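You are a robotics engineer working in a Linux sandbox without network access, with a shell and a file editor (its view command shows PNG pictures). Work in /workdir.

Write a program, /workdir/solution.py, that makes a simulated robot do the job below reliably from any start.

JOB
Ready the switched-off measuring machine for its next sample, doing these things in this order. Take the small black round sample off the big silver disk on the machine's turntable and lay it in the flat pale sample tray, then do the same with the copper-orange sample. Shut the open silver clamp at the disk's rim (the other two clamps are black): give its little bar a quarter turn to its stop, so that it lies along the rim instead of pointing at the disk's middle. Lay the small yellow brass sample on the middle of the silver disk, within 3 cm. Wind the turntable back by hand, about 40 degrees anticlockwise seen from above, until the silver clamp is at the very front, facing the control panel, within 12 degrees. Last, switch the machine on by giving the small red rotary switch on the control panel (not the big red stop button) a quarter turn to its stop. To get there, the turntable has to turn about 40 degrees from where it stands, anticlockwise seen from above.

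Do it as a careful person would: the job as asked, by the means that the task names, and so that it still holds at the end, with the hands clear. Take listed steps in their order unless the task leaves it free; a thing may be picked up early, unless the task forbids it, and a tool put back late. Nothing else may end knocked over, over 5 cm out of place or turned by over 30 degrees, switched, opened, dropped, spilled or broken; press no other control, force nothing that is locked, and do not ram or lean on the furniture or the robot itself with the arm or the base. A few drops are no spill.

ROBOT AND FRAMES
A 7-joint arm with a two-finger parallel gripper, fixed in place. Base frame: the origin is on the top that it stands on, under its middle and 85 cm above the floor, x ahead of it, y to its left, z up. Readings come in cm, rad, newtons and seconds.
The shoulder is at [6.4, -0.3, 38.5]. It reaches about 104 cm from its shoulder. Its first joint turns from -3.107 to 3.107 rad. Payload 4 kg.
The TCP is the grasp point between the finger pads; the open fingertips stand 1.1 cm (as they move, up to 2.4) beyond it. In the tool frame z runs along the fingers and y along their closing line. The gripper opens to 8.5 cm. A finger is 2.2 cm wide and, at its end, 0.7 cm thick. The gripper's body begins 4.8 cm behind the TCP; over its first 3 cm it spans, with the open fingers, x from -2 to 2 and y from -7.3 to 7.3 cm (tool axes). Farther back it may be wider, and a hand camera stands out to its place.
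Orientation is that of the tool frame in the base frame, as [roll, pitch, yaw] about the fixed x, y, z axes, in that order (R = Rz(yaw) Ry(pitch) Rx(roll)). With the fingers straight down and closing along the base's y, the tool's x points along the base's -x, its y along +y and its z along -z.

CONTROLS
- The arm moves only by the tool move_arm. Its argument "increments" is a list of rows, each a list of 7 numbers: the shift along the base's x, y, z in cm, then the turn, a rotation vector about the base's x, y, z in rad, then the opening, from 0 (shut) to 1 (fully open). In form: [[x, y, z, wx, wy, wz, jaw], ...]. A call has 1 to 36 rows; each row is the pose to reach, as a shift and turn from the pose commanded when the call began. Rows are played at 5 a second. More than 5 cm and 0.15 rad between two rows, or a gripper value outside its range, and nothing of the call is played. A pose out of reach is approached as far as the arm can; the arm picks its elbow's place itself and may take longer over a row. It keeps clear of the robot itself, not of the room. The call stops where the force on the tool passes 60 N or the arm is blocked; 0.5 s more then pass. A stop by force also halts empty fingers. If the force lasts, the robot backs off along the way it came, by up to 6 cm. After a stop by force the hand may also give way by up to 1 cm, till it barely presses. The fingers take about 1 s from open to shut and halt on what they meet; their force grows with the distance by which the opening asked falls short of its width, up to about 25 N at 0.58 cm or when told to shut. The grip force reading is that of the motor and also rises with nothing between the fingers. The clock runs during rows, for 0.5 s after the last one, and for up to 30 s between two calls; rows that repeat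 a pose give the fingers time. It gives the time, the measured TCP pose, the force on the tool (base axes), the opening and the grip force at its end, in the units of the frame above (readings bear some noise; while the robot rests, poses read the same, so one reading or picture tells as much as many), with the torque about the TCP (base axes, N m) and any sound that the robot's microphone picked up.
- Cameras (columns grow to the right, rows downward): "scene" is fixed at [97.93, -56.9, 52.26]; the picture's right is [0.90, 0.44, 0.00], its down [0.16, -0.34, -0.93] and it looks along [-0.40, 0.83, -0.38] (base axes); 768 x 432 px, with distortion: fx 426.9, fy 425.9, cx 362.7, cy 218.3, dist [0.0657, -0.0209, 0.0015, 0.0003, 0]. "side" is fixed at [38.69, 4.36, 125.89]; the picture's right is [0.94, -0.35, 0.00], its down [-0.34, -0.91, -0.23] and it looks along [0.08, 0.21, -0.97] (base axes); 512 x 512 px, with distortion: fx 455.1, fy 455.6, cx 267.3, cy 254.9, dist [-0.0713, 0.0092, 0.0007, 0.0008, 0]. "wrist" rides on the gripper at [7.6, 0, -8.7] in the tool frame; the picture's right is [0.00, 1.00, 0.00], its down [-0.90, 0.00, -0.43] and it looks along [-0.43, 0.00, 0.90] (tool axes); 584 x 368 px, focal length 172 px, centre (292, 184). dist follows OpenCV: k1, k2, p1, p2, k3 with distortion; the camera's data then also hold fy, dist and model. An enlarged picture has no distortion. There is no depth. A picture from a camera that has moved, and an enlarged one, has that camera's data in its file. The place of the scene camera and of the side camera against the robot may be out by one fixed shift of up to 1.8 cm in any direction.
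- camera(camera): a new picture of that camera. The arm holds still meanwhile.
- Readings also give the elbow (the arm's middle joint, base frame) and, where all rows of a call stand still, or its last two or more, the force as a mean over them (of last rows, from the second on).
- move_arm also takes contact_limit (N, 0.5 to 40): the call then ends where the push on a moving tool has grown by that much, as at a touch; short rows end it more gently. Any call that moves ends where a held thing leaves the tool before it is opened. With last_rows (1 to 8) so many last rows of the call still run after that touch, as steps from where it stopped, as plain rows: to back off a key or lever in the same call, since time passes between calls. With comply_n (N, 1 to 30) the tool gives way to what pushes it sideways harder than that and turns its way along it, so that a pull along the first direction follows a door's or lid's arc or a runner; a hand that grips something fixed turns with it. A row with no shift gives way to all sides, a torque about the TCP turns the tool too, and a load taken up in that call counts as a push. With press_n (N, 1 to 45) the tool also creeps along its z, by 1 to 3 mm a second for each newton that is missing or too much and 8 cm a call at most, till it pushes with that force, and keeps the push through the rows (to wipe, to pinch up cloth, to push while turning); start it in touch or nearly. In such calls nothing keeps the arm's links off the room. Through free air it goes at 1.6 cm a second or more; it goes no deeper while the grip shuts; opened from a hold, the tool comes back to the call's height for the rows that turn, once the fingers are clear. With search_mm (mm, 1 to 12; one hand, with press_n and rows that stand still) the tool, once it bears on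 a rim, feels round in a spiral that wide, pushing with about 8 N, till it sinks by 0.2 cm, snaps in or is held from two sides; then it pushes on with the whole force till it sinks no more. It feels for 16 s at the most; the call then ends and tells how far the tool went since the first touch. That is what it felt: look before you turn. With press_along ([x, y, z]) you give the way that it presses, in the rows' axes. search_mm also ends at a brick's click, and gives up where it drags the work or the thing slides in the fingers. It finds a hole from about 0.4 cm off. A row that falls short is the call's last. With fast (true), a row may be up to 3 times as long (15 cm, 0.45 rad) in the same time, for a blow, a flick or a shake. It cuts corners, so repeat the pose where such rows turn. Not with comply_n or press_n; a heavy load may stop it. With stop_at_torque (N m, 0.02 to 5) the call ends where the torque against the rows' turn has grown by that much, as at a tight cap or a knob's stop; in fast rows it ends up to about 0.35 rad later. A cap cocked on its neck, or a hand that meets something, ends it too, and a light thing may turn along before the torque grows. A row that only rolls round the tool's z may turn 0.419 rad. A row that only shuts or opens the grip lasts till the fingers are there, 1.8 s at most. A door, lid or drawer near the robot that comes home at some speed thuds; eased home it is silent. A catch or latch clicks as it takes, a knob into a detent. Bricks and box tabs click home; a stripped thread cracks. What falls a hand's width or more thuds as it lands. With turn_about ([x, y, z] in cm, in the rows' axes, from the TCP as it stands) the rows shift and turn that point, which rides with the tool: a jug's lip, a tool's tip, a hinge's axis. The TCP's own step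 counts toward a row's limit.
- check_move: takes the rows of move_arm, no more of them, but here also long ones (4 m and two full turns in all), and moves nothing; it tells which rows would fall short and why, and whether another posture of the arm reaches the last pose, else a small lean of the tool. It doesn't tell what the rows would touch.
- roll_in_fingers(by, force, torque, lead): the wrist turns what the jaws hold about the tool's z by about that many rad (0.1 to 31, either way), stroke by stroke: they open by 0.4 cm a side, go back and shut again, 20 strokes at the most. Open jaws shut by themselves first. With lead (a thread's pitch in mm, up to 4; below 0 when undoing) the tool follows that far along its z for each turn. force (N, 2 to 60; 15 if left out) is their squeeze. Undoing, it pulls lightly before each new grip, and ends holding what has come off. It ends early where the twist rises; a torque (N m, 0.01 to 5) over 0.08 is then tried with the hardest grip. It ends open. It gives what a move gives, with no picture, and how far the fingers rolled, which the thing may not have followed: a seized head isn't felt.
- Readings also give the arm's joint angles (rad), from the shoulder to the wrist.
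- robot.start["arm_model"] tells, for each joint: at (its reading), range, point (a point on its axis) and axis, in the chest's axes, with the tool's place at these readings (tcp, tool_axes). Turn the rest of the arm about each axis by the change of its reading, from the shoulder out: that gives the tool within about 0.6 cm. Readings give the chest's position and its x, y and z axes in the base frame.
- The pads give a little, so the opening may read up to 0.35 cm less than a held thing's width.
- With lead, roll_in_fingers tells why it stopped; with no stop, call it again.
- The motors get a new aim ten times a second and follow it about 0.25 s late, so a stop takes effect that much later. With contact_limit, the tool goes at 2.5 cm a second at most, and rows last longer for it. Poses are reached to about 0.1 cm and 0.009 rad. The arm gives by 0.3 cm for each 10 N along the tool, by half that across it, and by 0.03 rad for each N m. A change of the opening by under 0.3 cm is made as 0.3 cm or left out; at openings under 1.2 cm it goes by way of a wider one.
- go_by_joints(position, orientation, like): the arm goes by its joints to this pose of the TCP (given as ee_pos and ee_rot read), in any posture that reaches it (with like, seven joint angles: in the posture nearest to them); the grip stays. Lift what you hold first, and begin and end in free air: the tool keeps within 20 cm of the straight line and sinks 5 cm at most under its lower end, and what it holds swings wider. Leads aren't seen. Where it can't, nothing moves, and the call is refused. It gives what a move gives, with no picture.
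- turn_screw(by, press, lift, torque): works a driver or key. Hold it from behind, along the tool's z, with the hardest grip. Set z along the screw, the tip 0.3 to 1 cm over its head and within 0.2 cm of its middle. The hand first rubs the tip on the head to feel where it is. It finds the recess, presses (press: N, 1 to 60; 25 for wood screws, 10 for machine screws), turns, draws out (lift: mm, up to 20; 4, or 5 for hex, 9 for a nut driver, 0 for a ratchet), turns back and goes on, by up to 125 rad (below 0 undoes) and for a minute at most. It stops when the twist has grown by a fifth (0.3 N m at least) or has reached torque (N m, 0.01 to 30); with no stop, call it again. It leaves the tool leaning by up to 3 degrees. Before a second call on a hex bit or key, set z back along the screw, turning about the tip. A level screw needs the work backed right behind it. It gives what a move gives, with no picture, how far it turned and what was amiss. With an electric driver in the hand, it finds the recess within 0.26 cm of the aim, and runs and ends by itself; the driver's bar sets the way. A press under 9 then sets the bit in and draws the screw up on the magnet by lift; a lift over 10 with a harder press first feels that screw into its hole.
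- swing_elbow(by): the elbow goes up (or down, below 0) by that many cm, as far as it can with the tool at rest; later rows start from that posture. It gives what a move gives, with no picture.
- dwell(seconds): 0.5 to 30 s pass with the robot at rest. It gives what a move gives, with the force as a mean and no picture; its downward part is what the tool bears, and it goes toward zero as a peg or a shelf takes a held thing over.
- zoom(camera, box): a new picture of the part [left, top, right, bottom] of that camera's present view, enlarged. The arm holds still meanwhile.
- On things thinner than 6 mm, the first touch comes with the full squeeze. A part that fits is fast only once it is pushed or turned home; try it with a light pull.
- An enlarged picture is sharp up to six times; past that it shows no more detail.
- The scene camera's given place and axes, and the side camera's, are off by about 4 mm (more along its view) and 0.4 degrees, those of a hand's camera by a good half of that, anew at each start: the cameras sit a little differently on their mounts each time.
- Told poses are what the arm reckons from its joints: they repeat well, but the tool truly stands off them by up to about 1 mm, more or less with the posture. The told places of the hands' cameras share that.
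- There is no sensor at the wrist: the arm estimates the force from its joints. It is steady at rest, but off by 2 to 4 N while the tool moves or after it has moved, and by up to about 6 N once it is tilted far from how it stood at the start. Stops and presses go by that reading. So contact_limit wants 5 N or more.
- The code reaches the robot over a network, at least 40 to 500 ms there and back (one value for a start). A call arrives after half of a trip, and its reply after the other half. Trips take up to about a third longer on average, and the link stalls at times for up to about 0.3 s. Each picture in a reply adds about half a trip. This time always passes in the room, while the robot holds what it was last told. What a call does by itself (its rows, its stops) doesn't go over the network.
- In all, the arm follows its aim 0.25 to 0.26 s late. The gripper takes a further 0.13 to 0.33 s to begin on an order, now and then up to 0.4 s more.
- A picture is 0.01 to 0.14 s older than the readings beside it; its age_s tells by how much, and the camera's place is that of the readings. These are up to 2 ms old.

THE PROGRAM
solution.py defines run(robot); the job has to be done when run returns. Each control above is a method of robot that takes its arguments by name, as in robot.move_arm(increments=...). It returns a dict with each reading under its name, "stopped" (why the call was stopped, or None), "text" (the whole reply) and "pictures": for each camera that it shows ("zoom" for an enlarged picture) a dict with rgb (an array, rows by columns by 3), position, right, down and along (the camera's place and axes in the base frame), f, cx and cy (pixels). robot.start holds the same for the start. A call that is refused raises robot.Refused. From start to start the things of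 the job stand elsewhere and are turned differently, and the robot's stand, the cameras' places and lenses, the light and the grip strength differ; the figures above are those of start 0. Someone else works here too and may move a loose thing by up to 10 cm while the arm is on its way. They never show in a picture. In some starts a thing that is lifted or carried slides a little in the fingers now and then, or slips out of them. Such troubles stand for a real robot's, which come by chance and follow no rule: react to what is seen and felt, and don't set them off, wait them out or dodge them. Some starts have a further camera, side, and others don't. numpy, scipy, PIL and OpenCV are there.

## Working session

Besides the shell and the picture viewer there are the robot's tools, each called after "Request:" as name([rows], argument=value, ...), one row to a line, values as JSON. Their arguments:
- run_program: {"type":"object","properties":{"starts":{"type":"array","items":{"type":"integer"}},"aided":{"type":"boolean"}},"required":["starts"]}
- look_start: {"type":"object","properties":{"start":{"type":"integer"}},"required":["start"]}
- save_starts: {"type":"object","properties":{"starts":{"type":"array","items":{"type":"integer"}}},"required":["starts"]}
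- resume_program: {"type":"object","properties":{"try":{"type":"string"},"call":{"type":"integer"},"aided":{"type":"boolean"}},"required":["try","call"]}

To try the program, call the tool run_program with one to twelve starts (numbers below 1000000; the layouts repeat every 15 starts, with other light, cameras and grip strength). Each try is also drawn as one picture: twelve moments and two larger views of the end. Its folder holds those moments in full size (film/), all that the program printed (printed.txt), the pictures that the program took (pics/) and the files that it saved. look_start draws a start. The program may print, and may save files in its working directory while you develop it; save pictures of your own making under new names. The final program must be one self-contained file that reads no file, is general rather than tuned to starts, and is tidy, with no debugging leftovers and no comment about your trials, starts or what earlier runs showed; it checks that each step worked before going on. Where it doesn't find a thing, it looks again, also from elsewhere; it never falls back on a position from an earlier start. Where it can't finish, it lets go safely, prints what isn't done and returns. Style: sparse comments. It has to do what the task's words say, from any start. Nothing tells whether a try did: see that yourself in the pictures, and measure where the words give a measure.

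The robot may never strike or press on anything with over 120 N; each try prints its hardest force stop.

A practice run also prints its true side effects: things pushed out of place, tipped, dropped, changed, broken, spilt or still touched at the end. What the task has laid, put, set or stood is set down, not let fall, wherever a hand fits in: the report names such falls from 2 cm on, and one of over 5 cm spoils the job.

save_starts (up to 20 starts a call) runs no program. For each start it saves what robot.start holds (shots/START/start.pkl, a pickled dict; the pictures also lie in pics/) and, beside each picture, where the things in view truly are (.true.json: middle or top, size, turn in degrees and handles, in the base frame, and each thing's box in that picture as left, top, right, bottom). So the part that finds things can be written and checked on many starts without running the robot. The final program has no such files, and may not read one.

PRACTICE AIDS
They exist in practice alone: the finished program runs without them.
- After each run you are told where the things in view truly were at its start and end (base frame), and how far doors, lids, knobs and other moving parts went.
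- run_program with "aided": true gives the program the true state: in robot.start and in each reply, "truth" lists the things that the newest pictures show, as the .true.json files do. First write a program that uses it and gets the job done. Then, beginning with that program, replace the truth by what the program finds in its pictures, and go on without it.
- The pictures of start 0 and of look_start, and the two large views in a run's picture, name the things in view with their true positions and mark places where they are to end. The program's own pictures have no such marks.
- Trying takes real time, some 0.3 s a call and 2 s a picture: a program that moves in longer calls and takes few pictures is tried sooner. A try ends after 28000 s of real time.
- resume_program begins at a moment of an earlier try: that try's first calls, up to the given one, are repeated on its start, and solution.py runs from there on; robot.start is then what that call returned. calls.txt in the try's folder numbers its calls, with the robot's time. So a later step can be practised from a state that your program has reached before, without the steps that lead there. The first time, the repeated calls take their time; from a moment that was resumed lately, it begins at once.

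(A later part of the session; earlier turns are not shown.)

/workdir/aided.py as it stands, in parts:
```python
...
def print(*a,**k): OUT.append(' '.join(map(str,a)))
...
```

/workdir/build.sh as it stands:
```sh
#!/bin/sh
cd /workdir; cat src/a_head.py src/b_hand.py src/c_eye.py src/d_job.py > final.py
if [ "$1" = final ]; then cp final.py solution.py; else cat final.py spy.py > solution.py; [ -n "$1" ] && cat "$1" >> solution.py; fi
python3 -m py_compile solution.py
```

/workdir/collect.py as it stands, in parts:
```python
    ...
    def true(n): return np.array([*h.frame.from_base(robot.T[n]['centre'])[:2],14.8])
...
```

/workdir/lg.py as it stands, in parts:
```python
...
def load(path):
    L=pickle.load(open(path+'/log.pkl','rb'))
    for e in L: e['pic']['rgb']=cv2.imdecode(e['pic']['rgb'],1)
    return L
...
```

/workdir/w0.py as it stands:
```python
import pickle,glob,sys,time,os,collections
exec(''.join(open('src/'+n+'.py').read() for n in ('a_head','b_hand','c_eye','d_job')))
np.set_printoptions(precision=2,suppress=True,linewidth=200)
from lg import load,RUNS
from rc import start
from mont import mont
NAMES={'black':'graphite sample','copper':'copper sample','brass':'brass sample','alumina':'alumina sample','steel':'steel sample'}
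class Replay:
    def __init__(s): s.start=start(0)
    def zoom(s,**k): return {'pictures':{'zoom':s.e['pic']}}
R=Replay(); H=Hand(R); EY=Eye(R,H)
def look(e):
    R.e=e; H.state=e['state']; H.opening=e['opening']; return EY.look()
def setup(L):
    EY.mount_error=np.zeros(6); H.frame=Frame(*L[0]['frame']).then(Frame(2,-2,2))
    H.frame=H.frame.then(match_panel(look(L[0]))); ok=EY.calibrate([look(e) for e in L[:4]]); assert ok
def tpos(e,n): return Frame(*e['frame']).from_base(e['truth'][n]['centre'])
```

```bash
cd /workdir && cat src/c_eye.py
```

```text
def has_colour(rgb, colour):
    hsv = cv2.cvtColor(np.float32(rgb).reshape(-1, 1, 3), cv2.COLOR_RGB2HSV).reshape(np.shape(rgb))
    hue, spread, saturation = COLOURS[colour]
    return (np.abs(wrap(hsv[..., 0] - hue)) < spread) & (hsv[..., 1] > saturation)


def circle(radius, count=90):
    """An outline is two rows of complex numbers: its points and their normals."""
    normals = np.exp(2j * np.pi * np.arange(count) / count)
    return np.array([radius * normals, normals])


def rectangle(half_x, half_y, step, middle=0.0):
    sides = []
    for normal, across, length in ((1, half_x, half_y), (1j, half_y, half_x)):
        points = normal * (across + 1j * np.arange(step / 2 - length, length, step))
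        sides += [[middle + sign * points, np.full(len(points), normal)] for sign in (-1, 1)]
    return np.hstack(sides)


SAMPLE_OUTLINE = circle(SAMPLE_RADIUS - 0.03)
TRAY_OUTLINE = np.hstack([rectangle(*(TRAY_HALF - inset), 0.15) for inset in (0, 0.3)])
BAR_OUTLINE = np.hstack([rectangle(1.9, 0.46, 0.05), circle(0.21, 80)])
BLADE_OUTLINE = np.hstack([rectangle(1.38, 0.42, 0.05), rectangle(0.45, 0.085, 0.02, middle=0.9)])
CORNER_OUTLINE = np.hstack([[way * np.arange(0.3, 3, 0.1), np.full(27, 1j * way)] for way in (1, -1j)])
PANEL_MARKS = [(circle(1.13), (x, -43.2, 3.7)) for x in (6.63, 11.63, 16.63, 21.63)]
PANEL_MARKS += [(circle(2.7), (20.95, -35.27, 3.1)), (CORNER_OUTLINE, (-29.3, -32.2, 3.1))]


class View:
    """A picture, and its camera as it stands in the machine's frame."""

    def __init__(self, picture, frame):
        self.place = frame.from_base(picture["position"])
        self.axes = frame.axes.T @ np.transpose([picture[axis] for axis in ("right", "down", "along")])
        self.focus = np.array([picture["f"], picture.get("fy", picture["f"])])
        self.middle = np.array([picture["cx"], picture["cy"]]) - 0.5
        self.distortion = np.array(picture.get("dist", np.zeros(5)), float)
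        rgb = np.float32(picture["rgb"]) + 4
        level = rgb.mean(2, keepdims=True)
        self.rgb = rgb / np.median((rgb / level)[level[..., 0] >= np.median(level)], axis=0)
        self.clear = np.ones(rgb.shape[:2], np.uint8)

    def moved(self, place, axes):
        view = copy.copy(self)
        view.place, view.axes = place, axes
        return view

    def corrected(self, error):
        """The view with its camera shifted and turned in its own axes."""
        turn = Rotation.from_rotvec(error[3:], degrees=True).as_matrix()
        return self.moved(self.place + self.axes @ error[:3], self.axes @ turn)

    def hide(self, middles, radii):
        rows, columns = self.clear.shape
        rays = self.rays(np.dstack(np.meshgrid(np.arange(1.5, columns, 4), np.arange(1.5, rows, 4))))
        rays /= np.linalg.norm(rays, axis=1, keepdims=True)
        towards = middles - self.place
        clear = (rays @ towards.T < np.sqrt((towards ** 2).sum(1) - radii ** 2)).all(1)
        self.clear = cv2.resize(np.uint8(clear).reshape(-1, len(np.arange(1.5, columns, 4))), (columns, rows))

    def project(self, points):
        seen = (np.asarray(points, float) - self.place) @ self.axes
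        x, y = np.moveaxis(seen[..., :2] / seen[..., 2:].clip(0.1), -1, 0).clip(-3, 3)
        k1, k2, p1, p2, _ = self.distortion
        square = (x * x + y * y).clip(max=2)
        radial = 1 + k1 * square + k2 * square ** 2 + 2 * (p1 * y + p2 * x)
        return np.stack([x * radial + p2 * square, y * radial + p1 * square], -1) * self.focus + self.middle

    def rays(self, pixels):
        flat = (np.reshape(pixels, (-1, 1, 2)) - self.middle) / self.focus
        flat = cv2.undistortPoints(flat, np.eye(3), self.distortion)[:, 0]
        return np.column_stack([flat, np.ones(len(flat))]) @ self.axes.T

    def on_level(self, pixels, z):
        rays = self.rays(pixels)
        return self.place + rays * ((z - self.place[2]) / rays[:, 2].clip(max=-1e-3))[:, None]

    def patches(self, colour, z):
        """Places of the patches of this colour that would be the size of a key at height z."""
        mask = has_colour(cv2.GaussianBlur(self.rgb, (0, 0), 0.6), colour)
        _, _, stats, middles = cv2.connectedComponentsWithStats(np.uint8(mask))
        places, pixels = self.on_level(middles, z), stats[:, cv2.CC_STAT_AREA]
        area = pixels * ((places - self.place) @ self.axes[:, 2] / self.focus[0]) ** 2
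        return places[(pixels > 3) & (area > 0.5) & (area < 40), :2]


class Plan:
    """One level as a view shows it, drawn from above at scale pixels to the cm.

    Edges are kept as complex numbers with twice the edge's angle, and of length 1 where distinct.
    A crisp plan leaves out soft shadows, and faint edges beside strong ones.
    """

    def __init__(self, view, middle, half, z, scale, crisp=False):
        steps = np.arange(-round(half * scale), round(half * scale) + 1) / scale
        self.xy, self.scale = np.dstack(np.meshgrid(steps, steps)) + middle[:2], scale
        pixels = np.float32(view.project(np.dstack([self.xy, np.full(self.xy.shape[:2], z)])))
        self.seen = cv2.remap(view.clear, pixels, None, cv2.INTER_NEAREST, borderValue=0) > 0

        def typical(values):
            return np.median(values[self.seen]) if self.seen.any() else 1.0

        blur = max(0.5, 0.4 * typical(np.hypot(*np.gradient(pixels[..., 0]))))
        self.rgb = cv2.remap(cv2.GaussianBlur(view.rgb, (0, 0), blur), pixels, None, cv2.INTER_LINEAR,
                             borderMode=cv2.BORDER_REPLICATE)
        soft = cv2.GaussianBlur(np.sqrt(self.rgb), (0, 0), 0.7)
        if crisp:
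            soft -= cv2.GaussianBlur(soft, (0, 0), 2)
        edges = ((cv2.Scharr(soft, -1, 1, 0) + 1j * cv2.Scharr(soft, -1, 0, 1)) ** 2).sum(2)
        strength = np.abs(edges)
        nearby, grain = ndimage.maximum_filter(strength, 7 if crisp else 3), (5 if crisp else 2) * typical(strength)
        self.edges = self.seen * edges / (nearby + grain + 0.1)

    def scores(self, outline, turn=0.0):
        """How well the outline, turned so, lies on edges at every place: 1 at best."""
        points, normals = outline * np.exp(1j * np.radians(turn))
        size = int(np.abs(points).max() * self.scale) + 4
        cells = tuple(np.rint(size + self.scale * part).astype(int) for part in (points.imag, points.real))

        def total(image, weights):
            kernel = np.zeros((2 * size + 1, 2 * size + 1), np.float32)
            np.add.at(kernel, cells, weights / len(points))
            kernel = cv2.GaussianBlur(kernel, (0, 0), 0.7)
            return cv2.filter2D(np.float32(image), -1, kernel, borderType=cv2.BORDER_CONSTANT)

        fit = total(self.edges.real, (normals ** 2).real) + total(self.edges.imag, (normals ** 2).imag)
        return fit / total(self.seen, 1).clip(0.7)

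    def score(self, outline, place):
        points, normals = outline * np.exp(1j * np.radians(place[2]))
        cells = (points + complex(*(place[:2] - self.xy[0, 0]))) * self.scale
        edges, seen = (ndimage.map_coordinates(image, [cells.imag, cells.real], order=1)
                       for image in (self.edges, self.seen))
        return (edges / normals ** 2).real.mean() / max(seen.mean(), 0.7)

    def refine(self, outline, place):
        """The best (x, y, turn) near this one, and its score."""
        steps = np.array([1, 1, 57 / np.abs(outline[0]).max()]) / self.scale
        options = {"initial_simplex": place + np.vstack([np.zeros(3), np.diag(steps)]), "xatol": 0.02, "fatol": 1e-3}
        best = minimize(lambda trial: -self.score(outline, trial), place, method="Nelder-Mead", options=options)
        return best.x, -best.fun

    def rounds(self):
        """The places of sample-sized round tops that are in full view."""
        scores = self.scores(SAMPLE_OUTLINE)
        peaks = (scores == ndimage.maximum_filter(scores, 4 * self.scale + 1)) & (scores > 0.8 * ROUND)
        peaks &= ndimage.uniform_filter(np.float32(self.seen), 4 * self.scale + 1, mode="constant") > 0.85
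        found = [self.refine(SAMPLE_OUTLINE, [*xy, 0]) for xy in self.xy[peaks]]
        return [place[:2] for place, score in found if score > ROUND]

    def colours(self, xy, inner, outer):
        """The colours in a ring about a place, from dark to bright."""
        distance = np.linalg.norm(self.xy - xy, axis=2)
        rgb = self.rgb[(distance >= inner) & (distance < outer) & self.seen]
        return rgb[rgb.sum(1).argsort()] if len(rgb) else np.ones((1, 3))

    def brightness(self, xy, inner, outer):
        return np.median(self.colours(xy, inner, outer).mean(1))

    def roughness(self, xy, radius):
        """How far the brightness about a place departs from an even slope, as a share of it."""
        inside = (np.linalg.norm(self.xy - xy, axis=2) < radius) & self.seen
        values, terms = self.rgb[inside].mean(1), np.insert(self.xy[inside] - xy, 2, 1, axis=1)
        return np.std(values - terms @ np.linalg.lstsq(terms, values, rcond=None)[0]) / values.mean()

    def kind_at(self, xy):
        """Which sample a round top is by its colour, if any. The disk is nearly as dark as the black one."""
        colours = self.colours(xy, 0, 1.6)
        unblinded = np.median(colours[:len(colours) // 3 + 1], axis=0)
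        for kind in ("copper", "brass"):
            if has_colour(unblinded, kind):
                return kind
        darkness = 1.0 if np.linalg.norm(xy) < DISK_RADIUS else 0.55
        dark = self.brightness(xy, 0, 1.6) < darkness * self.brightness(xy, 3, 4.4)
        return "black" if dark and unblinded[0] < 1.05 * unblinded[2] and self.roughness(xy, 1.5) < 0.11 else None


def search(view, outline, middle, reach, turns, scale, crisp=False):
    """The (x, y, turn) within reach of a place, and at its height, where the outline fits best, and its score."""
    plan = Plan(view, middle, reach + np.abs(outline[0]).max() + 0.3, middle[2], scale, crisp)
    near = np.linalg.norm(plan.xy - middle[:2], axis=2) <= reach
    scores = np.array([plan.scores(outline, turn)[near] for turn in turns])
    turn, cell = np.unravel_index(scores.argmax(), scores.shape)
    return plan.refine(outline, [*plan.xy[near][cell], turns[turn]])


def match_panel(view):
    """Where the machine stands in the view's frame, by the pattern of the panel's coloured controls."""
    marks = np.array([place for _, place in COLOURED_CONTROLS])
    seen = [view.patches(colour, place[2]) for colour, place in COLOURED_CONTROLS]
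    best, best_cost = None, 1.6
    for i, j in itertools.combinations(range(len(marks)), 2):
        span = (marks[j] - marks[i])[:2]
        for a, b in itertools.product(seen[i], seen[j]):
            if abs(np.linalg.norm(b - a) / np.linalg.norm(span) - 1) > 0.2:
                continue
            turn = bearing(b - a) - bearing(span)
            guess = (marks @ about_z(turn).T)[:, :2]
            origin = (a + b - guess[i] - guess[j]) / 2
            misses = [np.linalg.norm(spots - spot - origin, axis=1).min(initial=2.5) for spots, spot in zip(seen, guess)]
            cost = np.square(np.divide(misses, 2.5)).sum()
            if cost < best_cost:
                best, best_cost = Frame(*origin, turn), cost
    return best


def match_round(view, spot, thickness):
    """The round top within 1 cm of a spot: the spot under it, and its score."""
    place, score = search(view, SAMPLE_OUTLINE, spot + [0, 0, thickness], 1.0, [0], 12)
    return np.array([*place[:2], spot[2]]), score


def match_tray(view, middle, reach):
    """The tray's (x, y, turn), if its rim shows on all four sides."""
    rough, _ = search(view, TRAY_OUTLINE, [*middle[:2], TRAY_RIM], reach, range(0, 180, 3), 4, crisp=True)
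    place, _ = search(view, TRAY_OUTLINE, [*rough[:2], TRAY_RIM], 1.0, rough[2] + np.arange(-2, 2.1), 10, crisp=True)
    plan = Plan(view, place, 13, TRAY_RIM, 10, crisp=True)
    side = np.rint(np.angle(TRAY_OUTLINE[0].real / TRAY_HALF[0] + 1j * TRAY_OUTLINE[0].imag / TRAY_HALF[1], True) / 90)
    return place if all(plan.score(TRAY_OUTLINE[:, side % 4 == k], place) > 0.2 for k in range(4)) else None


def match_clamp(view, angle):
    """The silver clamp's pivot near this bearing, and how far its bar is from lying along the rim."""
    place, score = search(view, BAR_OUTLINE, [*(CLAMP_RADIUS * unit(angle)), BAR_TOP], 4.5, range(0, 180, 6), 16)
    plan, pivot = Plan(view, place, 3, BAR_TOP, 16), place[:2]
    silver = plan.brightness(pivot, 0.35, 0.45) > max(1.5 * plan.brightness(pivot, 0, 0.12),
                                                      0.6 * plan.brightness(pivot, 2, 3))
    if score > 0.33 and silver and abs(np.linalg.norm(pivot) - CLAMP_RADIUS) < 0.8:
        return pivot, wrap(place[2] - bearing(pivot) - 135, 180) + 45
    return None


def match_switch(view):
    """The red switch's pivot, and how far it has yet to turn."""
    place, score = search(view, BLADE_OUTLINE, [*SWITCH, BLADE_TOP], 1.2, SWITCH_ON + np.arange(170, 281, 5), 25)
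    colours = Plan(view, place, 1, BLADE_TOP, 16).colours(place[:2], 0, 0.3)
    if score > 0.33 and has_colour(np.median(colours, axis=0), "red"):
        return place[:2], place[2] - SWITCH_ON - 180
    return None


class Eye:
    """Takes pictures in the machine's frame."""

    def __init__(self, robot, hand):
        self.robot, self.hand = robot, hand
        self.first = View(robot.start["pictures"]["wrist"], Frame())
        self.mount = (self.first.place - robot.start["ee_pos"]) @ hand.turn, hand.turn.T @ self.first.axes
        self.mount_error = np.zeros(6)

    def overviews(self):
        """Pictures of the whole scene: those from the start, then enlarged parts."""
        pictures = self.robot.start["pictures"]
        cameras = [camera for camera in ("wrist", "side", "scene") if camera in pictures]
        for camera in cameras:
            yield View(pictures[camera], Frame())
        for camera, i, j in itertools.product(cameras[::-1], (0, 1), (1, 0)):
            rows, columns = np.shape(pictures[camera]["rgb"])[:2]
            box = [i * columns // 3, j * rows // 3, (i + 2) * columns // 3, (j + 2) * rows // 3]
            yield View(self.robot.zoom(camera=camera, box=box)["pictures"]["zoom"], Frame())

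    def look(self, middle=None, half=0.0):
        """A picture from the hand camera, enlarged about a place if one is given, with the hand blanked out."""
        hand = self.hand
        tcp, axes = hand.pose[:3], hand.frame.axes.T @ hand.turn
        size = np.array(self.first.clear.shape[::-1])
        low, high = np.zeros(2), size
        if middle is not None:
            rim = middle + np.column_stack([half * unit(np.arange(0, 360, 15)), np.zeros(24)])
            pixels = self.first.moved(tcp + axes @ self.mount[0], axes @ self.mount[1]).project(rim)
            low, high = pixels.min(0).clip(0, size - 60), pixels.max(0).clip(60, size)
        reply = self.robot.zoom(camera="wrist", box=[int(edge) for edge in (*low, *high)])
        view = View(reply["pictures"]["zoom"], hand.frame).corrected(self.mount_error)
        spheres = hand_spheres(hand.width)
        if hand.loaded:
            spheres = np.vstack([spheres, [-1.1, 0, fingertip(hand.width), SAMPLE_RADIUS + 0.4]])
        spheres = spheres[spheres[:, 2] > -9]
        view.hide(tcp + spheres[:, :3] @ axes.T, spheres[:, 3] + 0.4)
        return view

    def calibrate(self, views):
        """Fits the machine's frame and the hand camera's mounting to the panel's marks; tells whether they fit."""
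        sightings = []
        for view, (outline, mark) in itertools.product(views, PANEL_MARKS):
            place, score = search(view, outline, mark, 1.2, [0], 14)
            if score > 0.45:
                sightings.append((view, view.project([*place[:2], mark[2]]), mark))

        def misfit(values):
            frame, error = Frame(*values[:3]), values[3:]
            misses = [(frame.from_base(view.corrected(error).on_level(pixel, mark[2])[0]) - mark)[:2] / 0.08
                      for view, pixel, mark in sightings]
            return np.concatenate([*misses, error / [0.17, 0.17, 0.3, 0.2, 0.2, 0.2], values[:3] / [1, 1, 0.7]])

        if len(sightings) < 6:
            return False
        fit = least_squares(misfit, np.zeros(9), loss="soft_l1")
        if np.median(np.abs(fit.fun)) > 2:
            return False
        self.hand.frame, self.mount_error = self.hand.frame.then(Frame(*fit.x[:3])), fit.x[3:]
        return True
```

```bash
cd /workdir && cat src/d_job.py
```

```text
class Scene:
    """What has been seen so far, in the machine's frame."""

    def __init__(self):
        self.clamp = FRONT - 40
        self.tray = None
        self.strangers = []  # the other things in the tray, in the tray's frame
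        self.samples = {}    # (x, y, height of what it lies on)

    def others(self):
        return list(self.tray.to_base(np.reshape(self.strangers, (-1, 3)))) if self.tray else []

    def obstacles(self, without=None):
        things = [post(CLAMP_RADIUS * unit(self.clamp + turn), 2.1, 0, BAR_TOP + 0.2, 0.3) for turn in CLAMP_SPACING]
        if self.tray:
            things.append([*self.tray.origin[:2], *TRAY_HALF, 0, self.tray.place[2], 0, TRAY_FLOOR, 0.1])
            for side in (*np.eye(2), *-np.eye(2)):
                middle = self.tray.to_base([*(side * (TRAY_HALF - 0.2)), 0])
                things.append([*middle[:2], *np.where(side, 0.2, TRAY_HALF), 0, self.tray.place[2], 0, TRAY_RIM, 0.35])
        spots = self.others() + [spot for kind, spot in self.samples.items() if kind != without]
        return WORKPLACE + things + [post(spot, SAMPLE_RADIUS, 0, spot[2] + 1.3) for spot in spots]

    def floor_at(self, xy, without):
        """The height that a sample would lie at there; far below the bench where there is no room for it."""
        obstacles = np.array(self.obstacles(without))
        below = gaps(np.array([*xy, 0]), obstacles) <= 0
        return obstacles[below, 7].max(initial=-99)

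    def free_spots(self, spots, without):
        higher = [thing for thing in self.obstacles(without) if thing[7] > spots[0, 2] + 0.1]
        return spots[gaps(spots + [0, 0, 0.1], higher).min(1) > SAMPLE_RADIUS + 0.4]

    def in_tray(self, spot, margin):
        return self.tray is not None and np.all(np.abs(self.tray.from_base(spot)[:2]) < TRAY_HALF - margin)

    def sightings(self, view, middle, half):
        """What looks like a sample in this part of the view, as (weight, kind, spot), the surest first."""
        found = []
        lookalikes = [post(at, 2.0, 0, 1) for at in self.others()] + [post(at, 3.3, 0, 1) for _, at in COLOURED_CONTROLS]
        for level in (DISK_TOP, STAGE_TOP) if middle[1] > -30 else (0, PANEL_TOP):
            plan = Plan(view, middle, half, level + 1.2, 10)
            for xy in plan.rounds():
                kind = plan.kind_at(xy)
                floor = self.floor_at(xy, kind)
                if kind and abs(floor - level) < 1.8 and gaps(np.array([*xy, 0.5]), lookalikes).min() > 0:
                    top = view.on_level(view.project([*xy, level + 1.2]), floor + THICKNESS[kind])[0]
                    spot, score = match_round(view, np.array([*top[:2], floor]), THICKNESS[kind])
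                    found.append(((score - ROUND) / (SURELY_ROUND - ROUND), kind, spot))
        return sorted(found, key=lambda sighting: -sighting[0])

    def note_coloured(self, sightings):
        self.samples.update({kind: spot for weight, kind, spot in sightings[::-1] if kind != "black" and weight > 1})

    def note_tray(self, view, middle, reach):
        """Notes the tray and whatever else lies in it; tells whether it was seen."""
        place = match_tray(view, middle, reach)
        if place is None:
            return False
        before = self.tray.place[2] if self.tray else 0
        self.tray = Frame(*place[:2], before + wrap(place[2] - before, 180))
        for xy in Plan(view, place, 12, TRAY_FLOOR + 1.1, 10).rounds():
            spot, known = np.array([*xy, TRAY_FLOOR]), self.others() + list(self.samples.values())
            if self.in_tray(spot, SAMPLE_RADIUS) and all(np.linalg.norm(spot - other) > 2.5 for other in known):
                self.strangers.append(self.tray.from_base(spot))
        return True


class Job:
    """The steps of the job."""

    def __init__(self, robot):
        self.hand = Hand(robot)
        self.eye = Eye(robot, self.hand)
        self.scene = Scene()
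        self.located = False

    def go(self, goals):
        """Moves through free air to one of the poses, unless a held sample slips out on the way."""
        hand, obstacles = self.hand, self.scene.obstacles()
        for _ in range(3):
            loaded, before = hand.loaded, hand.state
            if hand.travel(goals, obstacles) or loaded != hand.loaded:
                return
            if hand.state is not before:
                hand.move(shifted(hand.pose, 2, 1), contact_limit=15)
            elif hand.travel([shifted(hand.pose, back, 8) for back in (0, 8, -8)], obstacles):
                hand.untwist(slack=0.1)
        raise Failure("the way is blocked")

    def go_and_face(self, place, distance, side=0):
        """Brings the hand camera to where it sees a place on the bench past the fingers."""
        hand, goals = self.hand, []
        loaded = hand.loaded
        for tilt, turn in itertools.product((30, 20, 40, 10, 0), (0, 25, -25)):
            pose = np.array([*place, hand.outward(place) + side + turn, tilt], float)
            pose[:3] -= tool_axes(pose) @ (CAMERA_MOUNT + distance * np.array([-0.14, 0, 0.99]))
            goals.append(pose)
        if hand.pose[1] > GATE[1] + 3:
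            self.go(GATE)
        if hand.loaded == loaded:
            self.go(goals)
        if hand.loaded == loaded:
            hand.untwist()

    def look_from(self, pose, middle=None, half=0.0):
        self.go(pose)
        self.hand.untwist()
        return self.eye.look(middle, half)

    def spot_machine(self):
        """Roughly where the machine stands, from the fixed cameras or by turning the hand's."""
        hand = self.hand
        for view in self.eye.overviews():
            if frame := match_panel(view):
                return frame
        first = hand.pose
        for turn in (60, -60, 120, -120):
            if not hand.move(first + [0, 0, 0, turn, 0], rest=1, contact_limit=15):
                if frame := match_panel(self.eye.look()):
                    return frame
        raise Failure("the control panel isn't in sight")

    def locate(self):
        hand, eye = self.hand, self.eye
        hand.frame = self.spot_machine()
        self.located = True
        hand.swing_to(PANEL_VIEWS[0][0])
        for shift in ((0, 0, 0, 0, 0), (3, -3, 4, -15, 0), (-3, -2, 6, 10, -5)):
            if rough := match_panel(self.look_from(np.add(PANEL_VIEWS[0][0], shift))):
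                hand.frame = hand.frame.then(rough)
                if eye.calibrate([self.look_from(np.add(pose, shift), *aim) for pose, *aim in PANEL_VIEWS]):
                    return
        raise Failure("the control panel can't be measured")

    def survey(self):
        scene = self.scene
        for pose, middle, half in BENCH_VIEWS[:2]:
            view = self.look_from(pose, middle, half)
            scene.note_tray(view, middle, half)
            scene.note_coloured(scene.sightings(view, middle, half + 6))
        if not scene.tray:
            self.find_tray()
        self.find_clamp()
        self.find_sample("copper", np.array([0, 0, DISK_TOP]))

    def find_tray(self):
        """Looks for the tray from where the hand is, then from above it, then all over the bench."""
        scene, loaded = self.scene, self.hand.loaded
        for side in (None, 0, 35) if scene.tray else ():
            if side is not None:
                self.go_and_face(scene.tray.origin, 32, side)
            if self.hand.loaded != loaded or scene.note_tray(self.eye.look(scene.tray.origin, 20), scene.tray.origin, 13):
                return
        for pose, middle, half in BENCH_VIEWS:
            if scene.note_tray(self.look_from(pose, middle, half), middle, half) or self.hand.loaded != loaded:
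                return
        raise Failure("the tray isn't in sight")

    def tray_has_moved(self):
        tray = self.scene.tray
        view, middle = self.eye.look(tray.origin, 18), [*tray.origin[:2], TRAY_RIM]
        _, staying = search(view, TRAY_OUTLINE, middle, 0.5, [tray.place[2]], 4, crisp=True)
        _, best = search(view, TRAY_OUTLINE, middle, 12, tray.place[2] + np.arange(-30, 31, 3), 4, crisp=True)
        return best > max(0.25, 1.5 * staying)

    def lookouts(self, near):
        """Views that between them cover every place a sample may be, the likeliest first."""
        on_machine = near[1] > -30
        for side in () if on_machine else (0, 35):
            with contextlib.suppress(Failure):
                self.go_and_face(near, 26, side)
            yield self.eye.look(near, 15), near, 20
        machine = STAGE_VIEWS + DISK_VIEWS if near[1] < -DISK_RADIUS else DISK_VIEWS + STAGE_VIEWS
        for pose, middle, half in machine + BENCH_VIEWS if on_machine else BENCH_VIEWS + machine:
            yield self.look_from(pose, middle, half), middle, half + 4

    def find_sample(self, kind, near):
        """Looks till the sample is seen clearly once, or less clearly in the same place from several sides."""
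        scene, sightings = self.scene, []
        self.hand.grip(GRASP_OPENING)
        scene.samples.pop(kind, None)
        for view, middle, half in self.lookouts(near):
            latest = scene.sightings(view, middle, half)
            scene.note_coloured(latest)
            latest = [(weight, spot) for weight, seen, spot in latest if seen == kind]
            sightings += latest
            for _, spot in latest:
                if sum(weight for weight, other in sightings if np.linalg.norm(other - spot) < 0.6) > 1:
                    scene.samples[kind] = spot
                    return spot
        raise Failure(f"the {kind} sample isn't in sight")

    def plan_pinch(self, spots, tilts, obstacles, width, loaded=True, spacing=10, bias=None):
        """A route (here, hover, just above, there) that brings the fingertips to one of the spots."""
        here, routes, costs = self.hand.pose, [], []
        exits = EXITS if len(spots) == 1 else EXITS[:1]
        for spot, spot_cost in zip(spots, np.zeros(len(spots)) if bias is None else bias):
            outward = self.hand.outward(spot)
            for turn, tilt in itertools.product(range(-80, 101, spacing), tilts):
                pose = pinch_pose(spot[:2], spot[2] + 0.15, outward + turn, tilt, 2 * SAMPLE_RADIUS)
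                for rank, (lift, back, up) in enumerate(exits):
                    routes.append([here, shifted(pose, back, up), shifted(pose, 0, lift), pose])
                    costs.append(spot_cost + 0.3 * (turn / 90) ** 2 + 0.03 * abs(tilt - tilts[0]) + 0.1 * rank)
        return self.hand.choose(routes, obstacles, width, loaded, np.array(costs)) if routes else None

    def plan_taking(self, kind, tilts):
        """A route to the sample, if there is one, and the opening to go with."""
        spot, obstacles = self.scene.samples[kind], self.scene.obstacles(kind)
        for tilts, opening, loaded, spacing in ((tilts, GRASP_OPENING, True, 10), (ANY_TILT, NARROW_OPENING, True, 3),
                                                (ANY_TILT, NARROW_OPENING, False, 3)):
            route = self.plan_pinch([spot], tilts, obstacles, opening, loaded, spacing)
            if route is not None:
                break
        return route, opening

    def pick(self, kind, tilts):
        """Takes the sample from where it was seen, looking again on the way; tells whether it is in the hand."""
        hand, scene = self.hand, self.scene
        spot = scene.samples[kind]
        route, opening = self.plan_taking(kind, tilts)
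        if route is None:
            hand.untwist(slack=0.1)
            return False
        if opening != hand.opening:
            hand.grip(opening)

        def aim(waypoint):
            return route[waypoint] + [*(scene.samples[kind] - spot), 0, 0]

        def still_there():
            seen, score = match_round(self.eye.look(spot, 6), spot, THICKNESS[kind])
            if score > ROUND:
                scene.samples[kind] = seen
            return score > ROUND

        if hand.move(aim(1), rest=1) or not still_there():
            return False
        if not hand.move(aim(2), step=1.0, rest=1, contact_limit=12) and still_there():
            hand.move(aim(2), aim(3), step=0.3, rest=1, contact_limit=8)
            if hand.pose[2] < aim(3)[2] + 0.5 and abs(hand.grip(0) - 2 * SAMPLE_RADIUS) > 0.5:
                hand.grip(opening)
        hand.move(aim(2), aim(1), step=1.2)
        return hand.loaded

    def set_down(self, kind, route, floor, disturbed=None):
        """Follows the route, lowers the held sample till it rests, and lets go."""
        hand = self.hand
        hover, above, there = route[1:]
        if hand.move(hover, rest=1):
            return
        if not (hand.move(above, step=1.5, rest=1, contact_limit=12) or disturbed and disturbed()) and hand.loaded:
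            hand.move(shifted(there, 0, -0.5), step=0.15, contact_limit=6)
            if hand.loaded:
                self.scene.samples[kind] = self.under_fingers(floor)
            hand.grip(NARROW_OPENING)
        hand.move(above, hover, step=1.2)

    def under_fingers(self, floor):
        pose = self.hand.pose
        return np.array([*(pose[:3] + tool_axes(pose) @ [-1.1, 0, fingertip(2 * SAMPLE_RADIUS)])[:2], floor])

    def plan_laying(self, kind, spots, middle, tilt):
        """A route to a free one of the spots. The sample lies level at the tilt it was taken with."""
        spots, obstacles = self.scene.free_spots(spots, kind), self.scene.obstacles(kind)
        bias = 0.04 * np.linalg.norm(spots - middle, axis=1)
        for changes in ((0, 10), (-10, 20), (-20, 30)):
            route = self.plan_pinch(spots, np.add(tilt, changes).clip(0, 62), obstacles, NARROW_OPENING, bias=bias)
            if route is not None:
                return route
        raise Failure(f"there is no room for the {kind} sample")

    def lay_in_tray(self, kind):
        hand, scene = self.hand, self.scene
        tilt = hand.pose[4]
        grid = np.array(list(itertools.product(np.arange(-7, 7.1), np.arange(-4, 4.1), [TRAY_FLOOR])))
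        for attempt in range(4):
            self.go_and_face(scene.tray.origin, 29)
            if hand.loaded:
                self.find_tray()
            if hand.loaded:
                route = self.plan_laying(kind, scene.tray.to_base(grid), scene.tray.origin, tilt)
                self.set_down(kind, route, TRAY_FLOOR, self.tray_has_moved if attempt < 2 else None)
            if not hand.loaded:
                return
        raise Failure(f"the {kind} sample can't be laid in the tray")

    def lay_on_disk(self, kind):
        hand, middle = self.hand, np.array([0, 0, DISK_TOP])
        tilt = hand.pose[4]
        for _ in range(3):
            self.go(GATE)
            if hand.loaded:
                hand.untwist()
            if hand.loaded:
                self.set_down(kind, self.plan_laying(kind, middle[None], middle, tilt), DISK_TOP)
            if not hand.loaded:
                return
        raise Failure(f"the {kind} sample can't be laid on the disk")

    def lies_in_tray(self, kind):
        scene = self.scene
        if scene.samples[kind][2] > PANEL_TOP - 1:
            return False
        self.find_tray()
        spot = scene.samples[kind]
        return scene.in_tray(spot, SAMPLE_RADIUS) and scene.floor_at(spot[:2], kind) < TRAY_RIM

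    def lies_on_disk(self, kind):
        return np.linalg.norm(self.scene.samples[kind] - [0, 0, DISK_TOP]) < 2

    def transfer(self, kind, usual_place, tilts, lay, arrived):
        """Moves a sample until it is seen lying where it belongs. One that has fallen there is laid anew."""
        samples, laid = self.scene.samples, False
        near = samples.get(kind, np.array(usual_place, float))
        for left in range(8, -1, -1):
            near = self.find_sample(kind, near)
            if (laid or not left) and arrived(kind):
                return
            if left and self.pick(kind, tilts):
                del samples[kind]
                lay(kind)
                laid, near = kind in samples, samples.get(kind, self.under_fingers(0))
        raise Failure(f"the {kind} sample isn't in its place")

    def twist(self, xy, tip_height, headings, tilts, opening):
        """Pinches a bar from above and turns it clockwise to its stop."""
        hand = self.hand

        def pose(heading, tilt):
            tip = tool_axes([0, 0, 0, heading, tilt])[:, 2] * fingertip(1.0)
            return np.array([*([*xy, tip_height] - tip), heading, tilt])

        first = pose(headings[0], tilts[0])
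        hand.grip(opening)
        self.go(shifted(first, 0, 3))
        if not hand.move(first, step=0.3, rest=1, contact_limit=8) and 0.5 < hand.grip(0) < 1.6:
            arc = [pose(*angles) for angles in np.linspace((headings[0], tilts[0]), (headings[1] - 4, tilts[1]), 30)]
            hand.move(*arc, rest=1, stop_at_torque=0.9)
        hand.grip(opening)
        hand.move(shifted(hand.pose, 0, 4), step=1.0)

    def find_clamp(self):
        """The silver clamp's pivot, and how far its bar is from lying along the rim."""
        for offset, tilt in ((0, 20), (0, 32), (22, 20), (-22, 20), (44, 20), (66, 20)):
            angle = self.scene.clamp + offset
            view = self.look_from([*(21 * unit(angle)), 22, angle + 180, tilt], [*(CLAMP_RADIUS * unit(angle)), BAR_TOP], 7)
            if found := match_clamp(view, angle):
                self.scene.clamp = bearing(found[0])
                return found
        raise Failure("the silver clamp isn't in sight")

    def shut_clamp(self):
        for attempt in range(4):
            pivot, bar = self.find_clamp()
            if bar < 6:
                return
            if attempt < 3:
                shut = self.scene.clamp + 90
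                self.twist(pivot, BAR_TOP - 0.45, (shut + bar, shut), (7 * bar / 90, 0), 2.6)
        raise Failure("the clamp's bar doesn't turn")

    def push_turntable(self, tilt):
        """Pushes the silver clamp's lug round to the front with one finger of the open hand."""
        hand, first = self.hand, self.scene.clamp

        def pose(angle, lead):
            xy = RING_RADIUS * unit(angle) + (lead + (FULL_OPEN - LUG_WIDTH) / 2) * unit(angle + 90)
            return pinch_pose(xy, RING_TOP + 0.3, angle + 180, tilt, FULL_OPEN)

        hand.grip(FULL_OPEN)
        aim, reached = pose(first, -1.2), first
        self.go(shifted(aim, 0, 4))
        stopped = hand.move(aim, step=0.4, rest=1, contact_limit=8)
        for _ in range(30):
            reached = max(first, bearing(hand.pose) - bearing(pose(0, 0)))
            if stopped or reached > FRONT - 2:
                break
            lead = (aim - pose(reached, 0))[:2] @ unit(reached + 90)
            moving = reached > first + 1.5
            goal = pose(min(reached + (4 if moving or lead < 1.5 else 2), FRONT), lead)
            stopped, aim = hand.move(goal, step=0.3, aim=aim), goal
        hand.move(pose(reached, -1.2), step=1.0, aim=None if stopped else aim)
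        hand.move(shifted(hand.pose, 0, 4), step=1.0)
        self.scene.clamp = reached

    def wind_turntable(self):
        for tilt in (20, 26, 14, 20, None):
            self.find_clamp()
            short = FRONT - self.scene.clamp
            if abs(short) < (7 if tilt and short > 0 else 11):
                return
            if tilt is None or short < 0:
                raise Failure("the silver clamp isn't at the front")
            self.push_turntable(tilt)

    def find_switch(self):
        """The red switch's pivot, and how far it has yet to turn."""
        self.hand.grip(5)
        for z, heading in ((12, 100), (14, 70), (16, 120)):
            if found := match_switch(self.look_from([*SWITCH, z, heading, -6], [*SWITCH, BLADE_TOP], 4)):
                return found
        raise Failure("the red switch isn't in sight")

    def switch_on(self):
        for attempt in range(4):
            pivot, blade = self.find_switch()
            if blade < 6:
                return
            if attempt < 3:
                self.twist(pivot, BLADE_TOP - 1.2, (SWITCH_ON + blade, SWITCH_ON), (-6, -6), 2.8)
        raise Failure("the red switch doesn't turn")

    def withdraw(self):
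        """Sets down whatever is still held, and takes the hand clear."""
        hand = self.hand
        if not self.located:
            return
        if hand.loaded:
            middle, tilt = np.array([25.0, -58, 0]), max(hand.pose[4], 45)
            spots = middle + np.array(list(itertools.product(range(-16, 17, 4), range(-8, 9, 4), [0])))
            self.go_and_face(middle, 29)
            self.set_down("held", self.plan_laying("held", spots, middle, tilt), 0)
        self.go(PANEL_VIEWS[0][0])


def run(robot):
    job = Job(robot)
    steps = [
        ("find the machine", job.locate),
        ("find the tray and the clamp", job.survey),
        *((f"lay the {kind} sample in the tray",
           lambda kind=kind: job.transfer(kind, (0, 0, DISK_TOP), TILTS_FOR_TRAY, job.lay_in_tray, job.lies_in_tray))
          for kind in ("black", "copper")),
        ("shut the silver clamp", job.shut_clamp),
        ("lay the brass sample on the disk",
         lambda: job.transfer("brass", (30, -58, 0), TILTS_FOR_DISK, job.lay_on_disk, job.lies_on_disk)),
        ("wind the turntable back", job.wind_turntable),
        ("switch the machine on", job.switch_on),
    ]
    try:
        while steps:
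            steps[0][1]()
            steps.pop(0)
    except (Failure, robot.Refused) as trouble:
        print(f"Stopped: {trouble}. Not done: {'; '.join(name for name, _ in steps)}.")
    try:
        job.withdraw()
    except (Failure, robot.Refused) as trouble:
        print(f"The hand couldn't withdraw: {trouble}.")
```

```bash
cd /workdir && ./build.sh && cat spy.py && ls shots | head -50 && ls shots/0 shots/0/pics && python3 -c "
import json
d=json.load(open('shots/0/pics/000_side.true.json'))
print(json.dumps(d)[:3500])
"
```

```text
import pickle, time, traceback, builtins, os
KIND=[None]
DROPS={}
#DROPS
np.set_printoptions(precision=2,suppress=True,linewidth=200)
OUT=[]; PICS=[]
def log(*a): OUT.append(' '.join(map(str,a)))
class Spy:
    def __init__(s,robot): s.r=robot; s.start=robot.start; s.Refused=robot.Refused; s.job=None; s.T={t['name']:t for t in robot.start.get('truth',[])}; s.n=0; s.drops=list(DROPS.get(int(os.getcwd().split('start')[-1].split('_')[0]),[]))
    def dropping(s,k):
        h=s.job.hand; rows=np.array(k['increments']); kind,test=s.drops[0]
        if KIND[0]!=kind: return None
        P=h.frame.from_base(np.array(h.state['ee_pos'])+rows[:,:3])
        hit=[i for i,p in enumerate(P) if test(p)]
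        if not hit: return None
        s.drops.pop(0); i=hit[0]
        s.r.move_arm(increments=rows[:i+1].tolist()); s.r.move_arm(increments=[[0]*6+[0.6]]*2)
        o=s.r.move_arm(increments=[[0]*7]*3); o['stopped']='TEST DROP'; return o
    def __getattr__(s,name):
        def call(**k):
            h=s.job.hand
            o=s.dropping(k) if name=='move_arm' and h.loaded and s.drops else None
            if o is None: o=getattr(s.r,name)(**k)
            s.n+=1
            s.T.update({t['name']:t for t in o.get('truth',[])})
            if o.get('stopped'): log('   STOP',s.n,name,o['stopped'][:90],h.frame.from_base(o['ee_pos']),o.get('grip_width'),o.get('clock'))
            for l in o['text'].split('\n'):
                if 'sound' in l or 'heard' in l: log('   SOUND',l,o.get('clock'))
            for cam,p in (o.get('pictures') or {}).items():
                q=dict(p); q['rgb']=cv2.imencode('.png',p['rgb'])[1]
                PICS.append(dict(pic=q,n=s.n,tag=STACK[-1] if STACK else '',cam=k.get('camera'),truth=dict(s.T),state={a:b for a,b in h.state.items() if a not in('pictures','truth','text','arm_model')},frame=h.frame.place,opening=h.opening,err=s.job.eye.mount_error))
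            return o
        return call
STACK=[]; SPY=[]
def short(v):
    if isinstance(v,Frame): return 'Frame%s'%np.array(v.place)
    if isinstance(v,(list,tuple)): return '('+','.join(short(a) for a in v[:5])+')'
    if isinstance(v,np.ndarray): return str(v if v.ndim==1 else v[-1])
    if isinstance(v,float): return '%.2f'%v
    return str(v) if isinstance(v,(str,int,bool,np.bool_,type(None))) else '.'
def traced(f,name,nargs):
    def g(*a,**k):
        STACK.append(name); t=time.time()
        if name=='transfer': KIND[0]=a[1]
        try: r=f(*a,**k)
        finally: STACK.pop()
        log(' '*len(STACK)+name,*[short(x) for x in a[1:1+nargs]],'->',short(r),'#%d t=%s (%.1fs)'%(SPY[0].n,SPY[0].job.hand.state['clock'],time.time()-t)); return r
    return g
for _n,_a in dict(spot_machine=0,locate=0,survey=0,find_tray=0,tray_has_moved=0,find_sample=2,plan_pinch=0,pick=1,set_down=1,lies_in_tray=1,lies_on_disk=1,transfer=1,find_clamp=0,find_switch=0,push_turntable=1,twist=0,withdraw=0).items(): setattr(Job,_n,traced(getattr(Job,_n),_n,_a))
Scene.sightings=traced(Scene.sightings,'sightings',0); Eye.calibrate=traced(Eye.calibrate,'calibrate',0)
match_tray=traced(match_tray,'match_tray',0)
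_mr=match_round
def match_round(*a):
    r=_mr(*a)
    if STACK[-1]=='pick': log('    round',r[0],'%.2f'%r[1])
    return r
_init=Job.__init__
def _spied(s,robot): robot.job=s; _init(s,robot)
Job.__init__=_spied
_run=run
def run(robot):
    spy=Spy(robot); SPY[:]=[spy]; OUT.clear(); PICS.clear(); STACK.clear()
    try: _run(spy)
    except Exception: log(traceback.format_exc()); print(traceback.format_exc()[-600:])
    j=spy.job; log('frame',np.array(j.hand.frame.place),j.eye.mount_error,'strangers',j.scene.strangers,'samples',j.scene.samples)
    pickle.dump(PICS,open('log.pkl','wb')); open('log.txt','w').write('\n'.join(OUT)+'\n')
0
1
10
100
101
102
103
104
105
106
107
108
109
11
110
111
112
113
114
115
116
117
118
119
12
13
14
2
3
4
5
6
7
8
9
shots/0:
pics
start.pkl

shots/0/pics:
000_scene.json
000_scene.png
000_scene.true.json
000_side.json
000_side.png
000_side.true.json
000_wrist.json
000_wrist.png
000_wrist.true.json
{"time_s": 0.0, "things": [{"name": "graphite sample", "centre": [41.8, 60.0, 15.5], "size": [4.0, 4.0, 1.4], "yaw": 0.0, "tilt": 0, "foot_top_z": [14.8, 16.2], "box": [203, 143, 219, 159]}, {"name": "sample tray", "centre": [77.8, 8.1, 0.5], "size": [20.0, 13.5, 0.9], "yaw": 94.0, "tilt": 0, "foot_top_z": [0.0, 0.9], "box": [363, 253, 440, 340]}, {"name": "copper sample", "centre": [37.3, 48.7, 15.3], "size": [4.0, 4.0, 1.0], "yaw": 80.0, "tilt": 0, "foot_top_z": [14.8, 15.8], "box": [200, 187, 216, 203]}, {"name": "front disk clamp", "centre": [30.9, 48.1, 15.2], "handles": [[30.9, 48.1, 15.2]], "moves": "turns", "axis": [0.0, 0.0, 1.0], "pivot": [30.9, 48.1, 15.2], "now": 90.0, "shut_open": [0.0, 90.0], "box": [181, 198, 190, 213]}, {"name": "brass sample", "centre": [93.5, 0.8, 0.6], "size": [4.0, 4.0, 1.2], "yaw": -24.0, "tilt": 0, "foot_top_z":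 [0.0, 1.2], "box": [455, 293, 471, 307]}, {"name": "middle of the circular disk", "top": [41.8, 60.0, 14.8], "size": [1.6, 1.6], "yaw": -40.0}, {"name": "turntable", "centre": [41.8, 60.0, 11.2], "moves": "turns", "axis": [0.0, 0.0, 1.0], "pivot": [41.8, 60.0, 13.1], "now": -40.0, "shut_open": [0.0, 360.0], "box": [141, 92, 284, 228]}, {"name": "mains switch", "centre": [19.5, 25.7, 4.0], "handles": [[19.5, 25.7, 4.5]], "moves": "turns", "axis": [0.0, 0.0, -1.0], "pivot": [19.5, 25.7, 3.0], "now": 0.0, "shut_open": [0.0, 90.0], "box": [173, 303, 184, 314]}, {"name": "black trigger lead", "centre": [25.5, 63.0, 59.9], "corners": [[13.5, 64.0, 79.9], [13.5, 64.0, 79.9], [32.9, 58.8, 32.3], [34.5, 61.2, 44.5]], "top_z": 81.8, "box": [29, 14, 170, 137]}, {"name": "arm head", "centre": [22.0, 65.3, 44.2], "moves": "slides", "axis": [0.0, 0.0, -1.0], "now": 0.0, "shut_open": [0.0, 7.2], "box": [-7, -2, 176, 164]}, {"name": "grey probe lead", "centre": [24.9, 64.1, 63.9], "corners": [[12.7, 65.1, 80.3], [12.7, 65.1, 80.3], [36.2, 62.4, 46.4], [36.3, 62.8, 49.1]], "top_z": 82.7, "box": [31, 13, 163, 108]}, {"name": "black sensor lead", "centre": [50.0, 58.0, 38.5], "corners": [[54.2, 58.4, 41.5], [46.9, 57.8, 37.7], [46.9, 57.8, 37.7], [54.2, 58.4, 41.5]], "top_z": 41.5, "box": [223, 82, 254, 109]}, {"name": "grey shutter lead", "centre": [24.8, 65.4, 63.2], "corners": [[12.0, 66.1, 80.1], [12.0, 66.1, 80.1], [36.0, 63.2, 42.5], [36.8, 64.3, 47.9]], "top_z": 83.5, "box": [33, 12, 166, 113]}, {"name": "black filter lead", "centre": [50.6, 59.2, 39.1], "corners": [[54.3, 59.2, 41.9], [48.1, 59.2, 39.8], [48.1, 59.2, 39.8], [54.3, 59.2, 41.9]], "top_z": 42.0, "box": [225, 78, 253, 101]}, {"name": "second belt pulley", "centre": [19.4, 49.8, 11.3], "moves": "turns", "axis": [0.0, 0.0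, 1.0], "pivot": [19.4, 49.8, 11.3], "now": 358.1, "shut_open": [0.0, 360.0], "box": [144, 210, 154, 221]}, {"name": "blue air hose", "centre": [-1.4, 49.7, 19.7], "corners": [[6.4, 65.1, 49.5], [-18.5, 33.0, 2.0], [-14.4, 33.3, 1.6], [6.4, 65.1, 49.5]], "top_z": 49.5, "box": [1, 108, 77, 234]}]}
```

```bash
cd /workdir && cat w18.py; ls runs | tail -30
```

```text
from w0 import *
def dec(e):
    p=dict(e['pic']); p['rgb']=cv2.imdecode(p['rgb'],1); return dict(e,pic=p)
for run in ('020_start50','018_start39'):
    L=pickle.load(open('runs/%s/log.pkl'%run,'rb')); L=[dec(e) for e in L if e['tag']=='locate']
    H.frame=Frame(41.85 if '50' in run else 36.85,60,0); EY.mount_error=np.zeros(6); ims=[]
    for e in L[1:]:
        v=look(e); print(run,e['frame'],[ (search(v,o,m,1.2,[0],14)[0][:2]-m[:2]).round(2).tolist()+[round(search(v,o,m,1.2,[0],14)[1],2)] for o,m in PANEL_MARKS])
        ims.append(e['pic']['rgb'])
    if '50' in run:
        v=look(L[1]); P=Plan(v,np.array([-29.3,-32.2,0]),5,3.1,30); ims=[cv2.resize(i,(584,368)) for i in ims]; ims.append(cv2.resize(np.uint8(P.rgb[::-1].clip(0,255)),(368,368))); mont(ims,3,'/tmp/a.png')
016_start22
017_start30
017_start31
017_start32
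017_start33
017_start34
017_start35
017_start36
017_start37
018_start38
018_start39
018_start40
018_start41
018_start42
018_start43
018_start44
019_start45
019_start46
019_start47
019_start48
020_start49
020_start50
020_start51
020_start56
021_start48
021_start52
021_start53
021_start56
021_start58
021_start59
```

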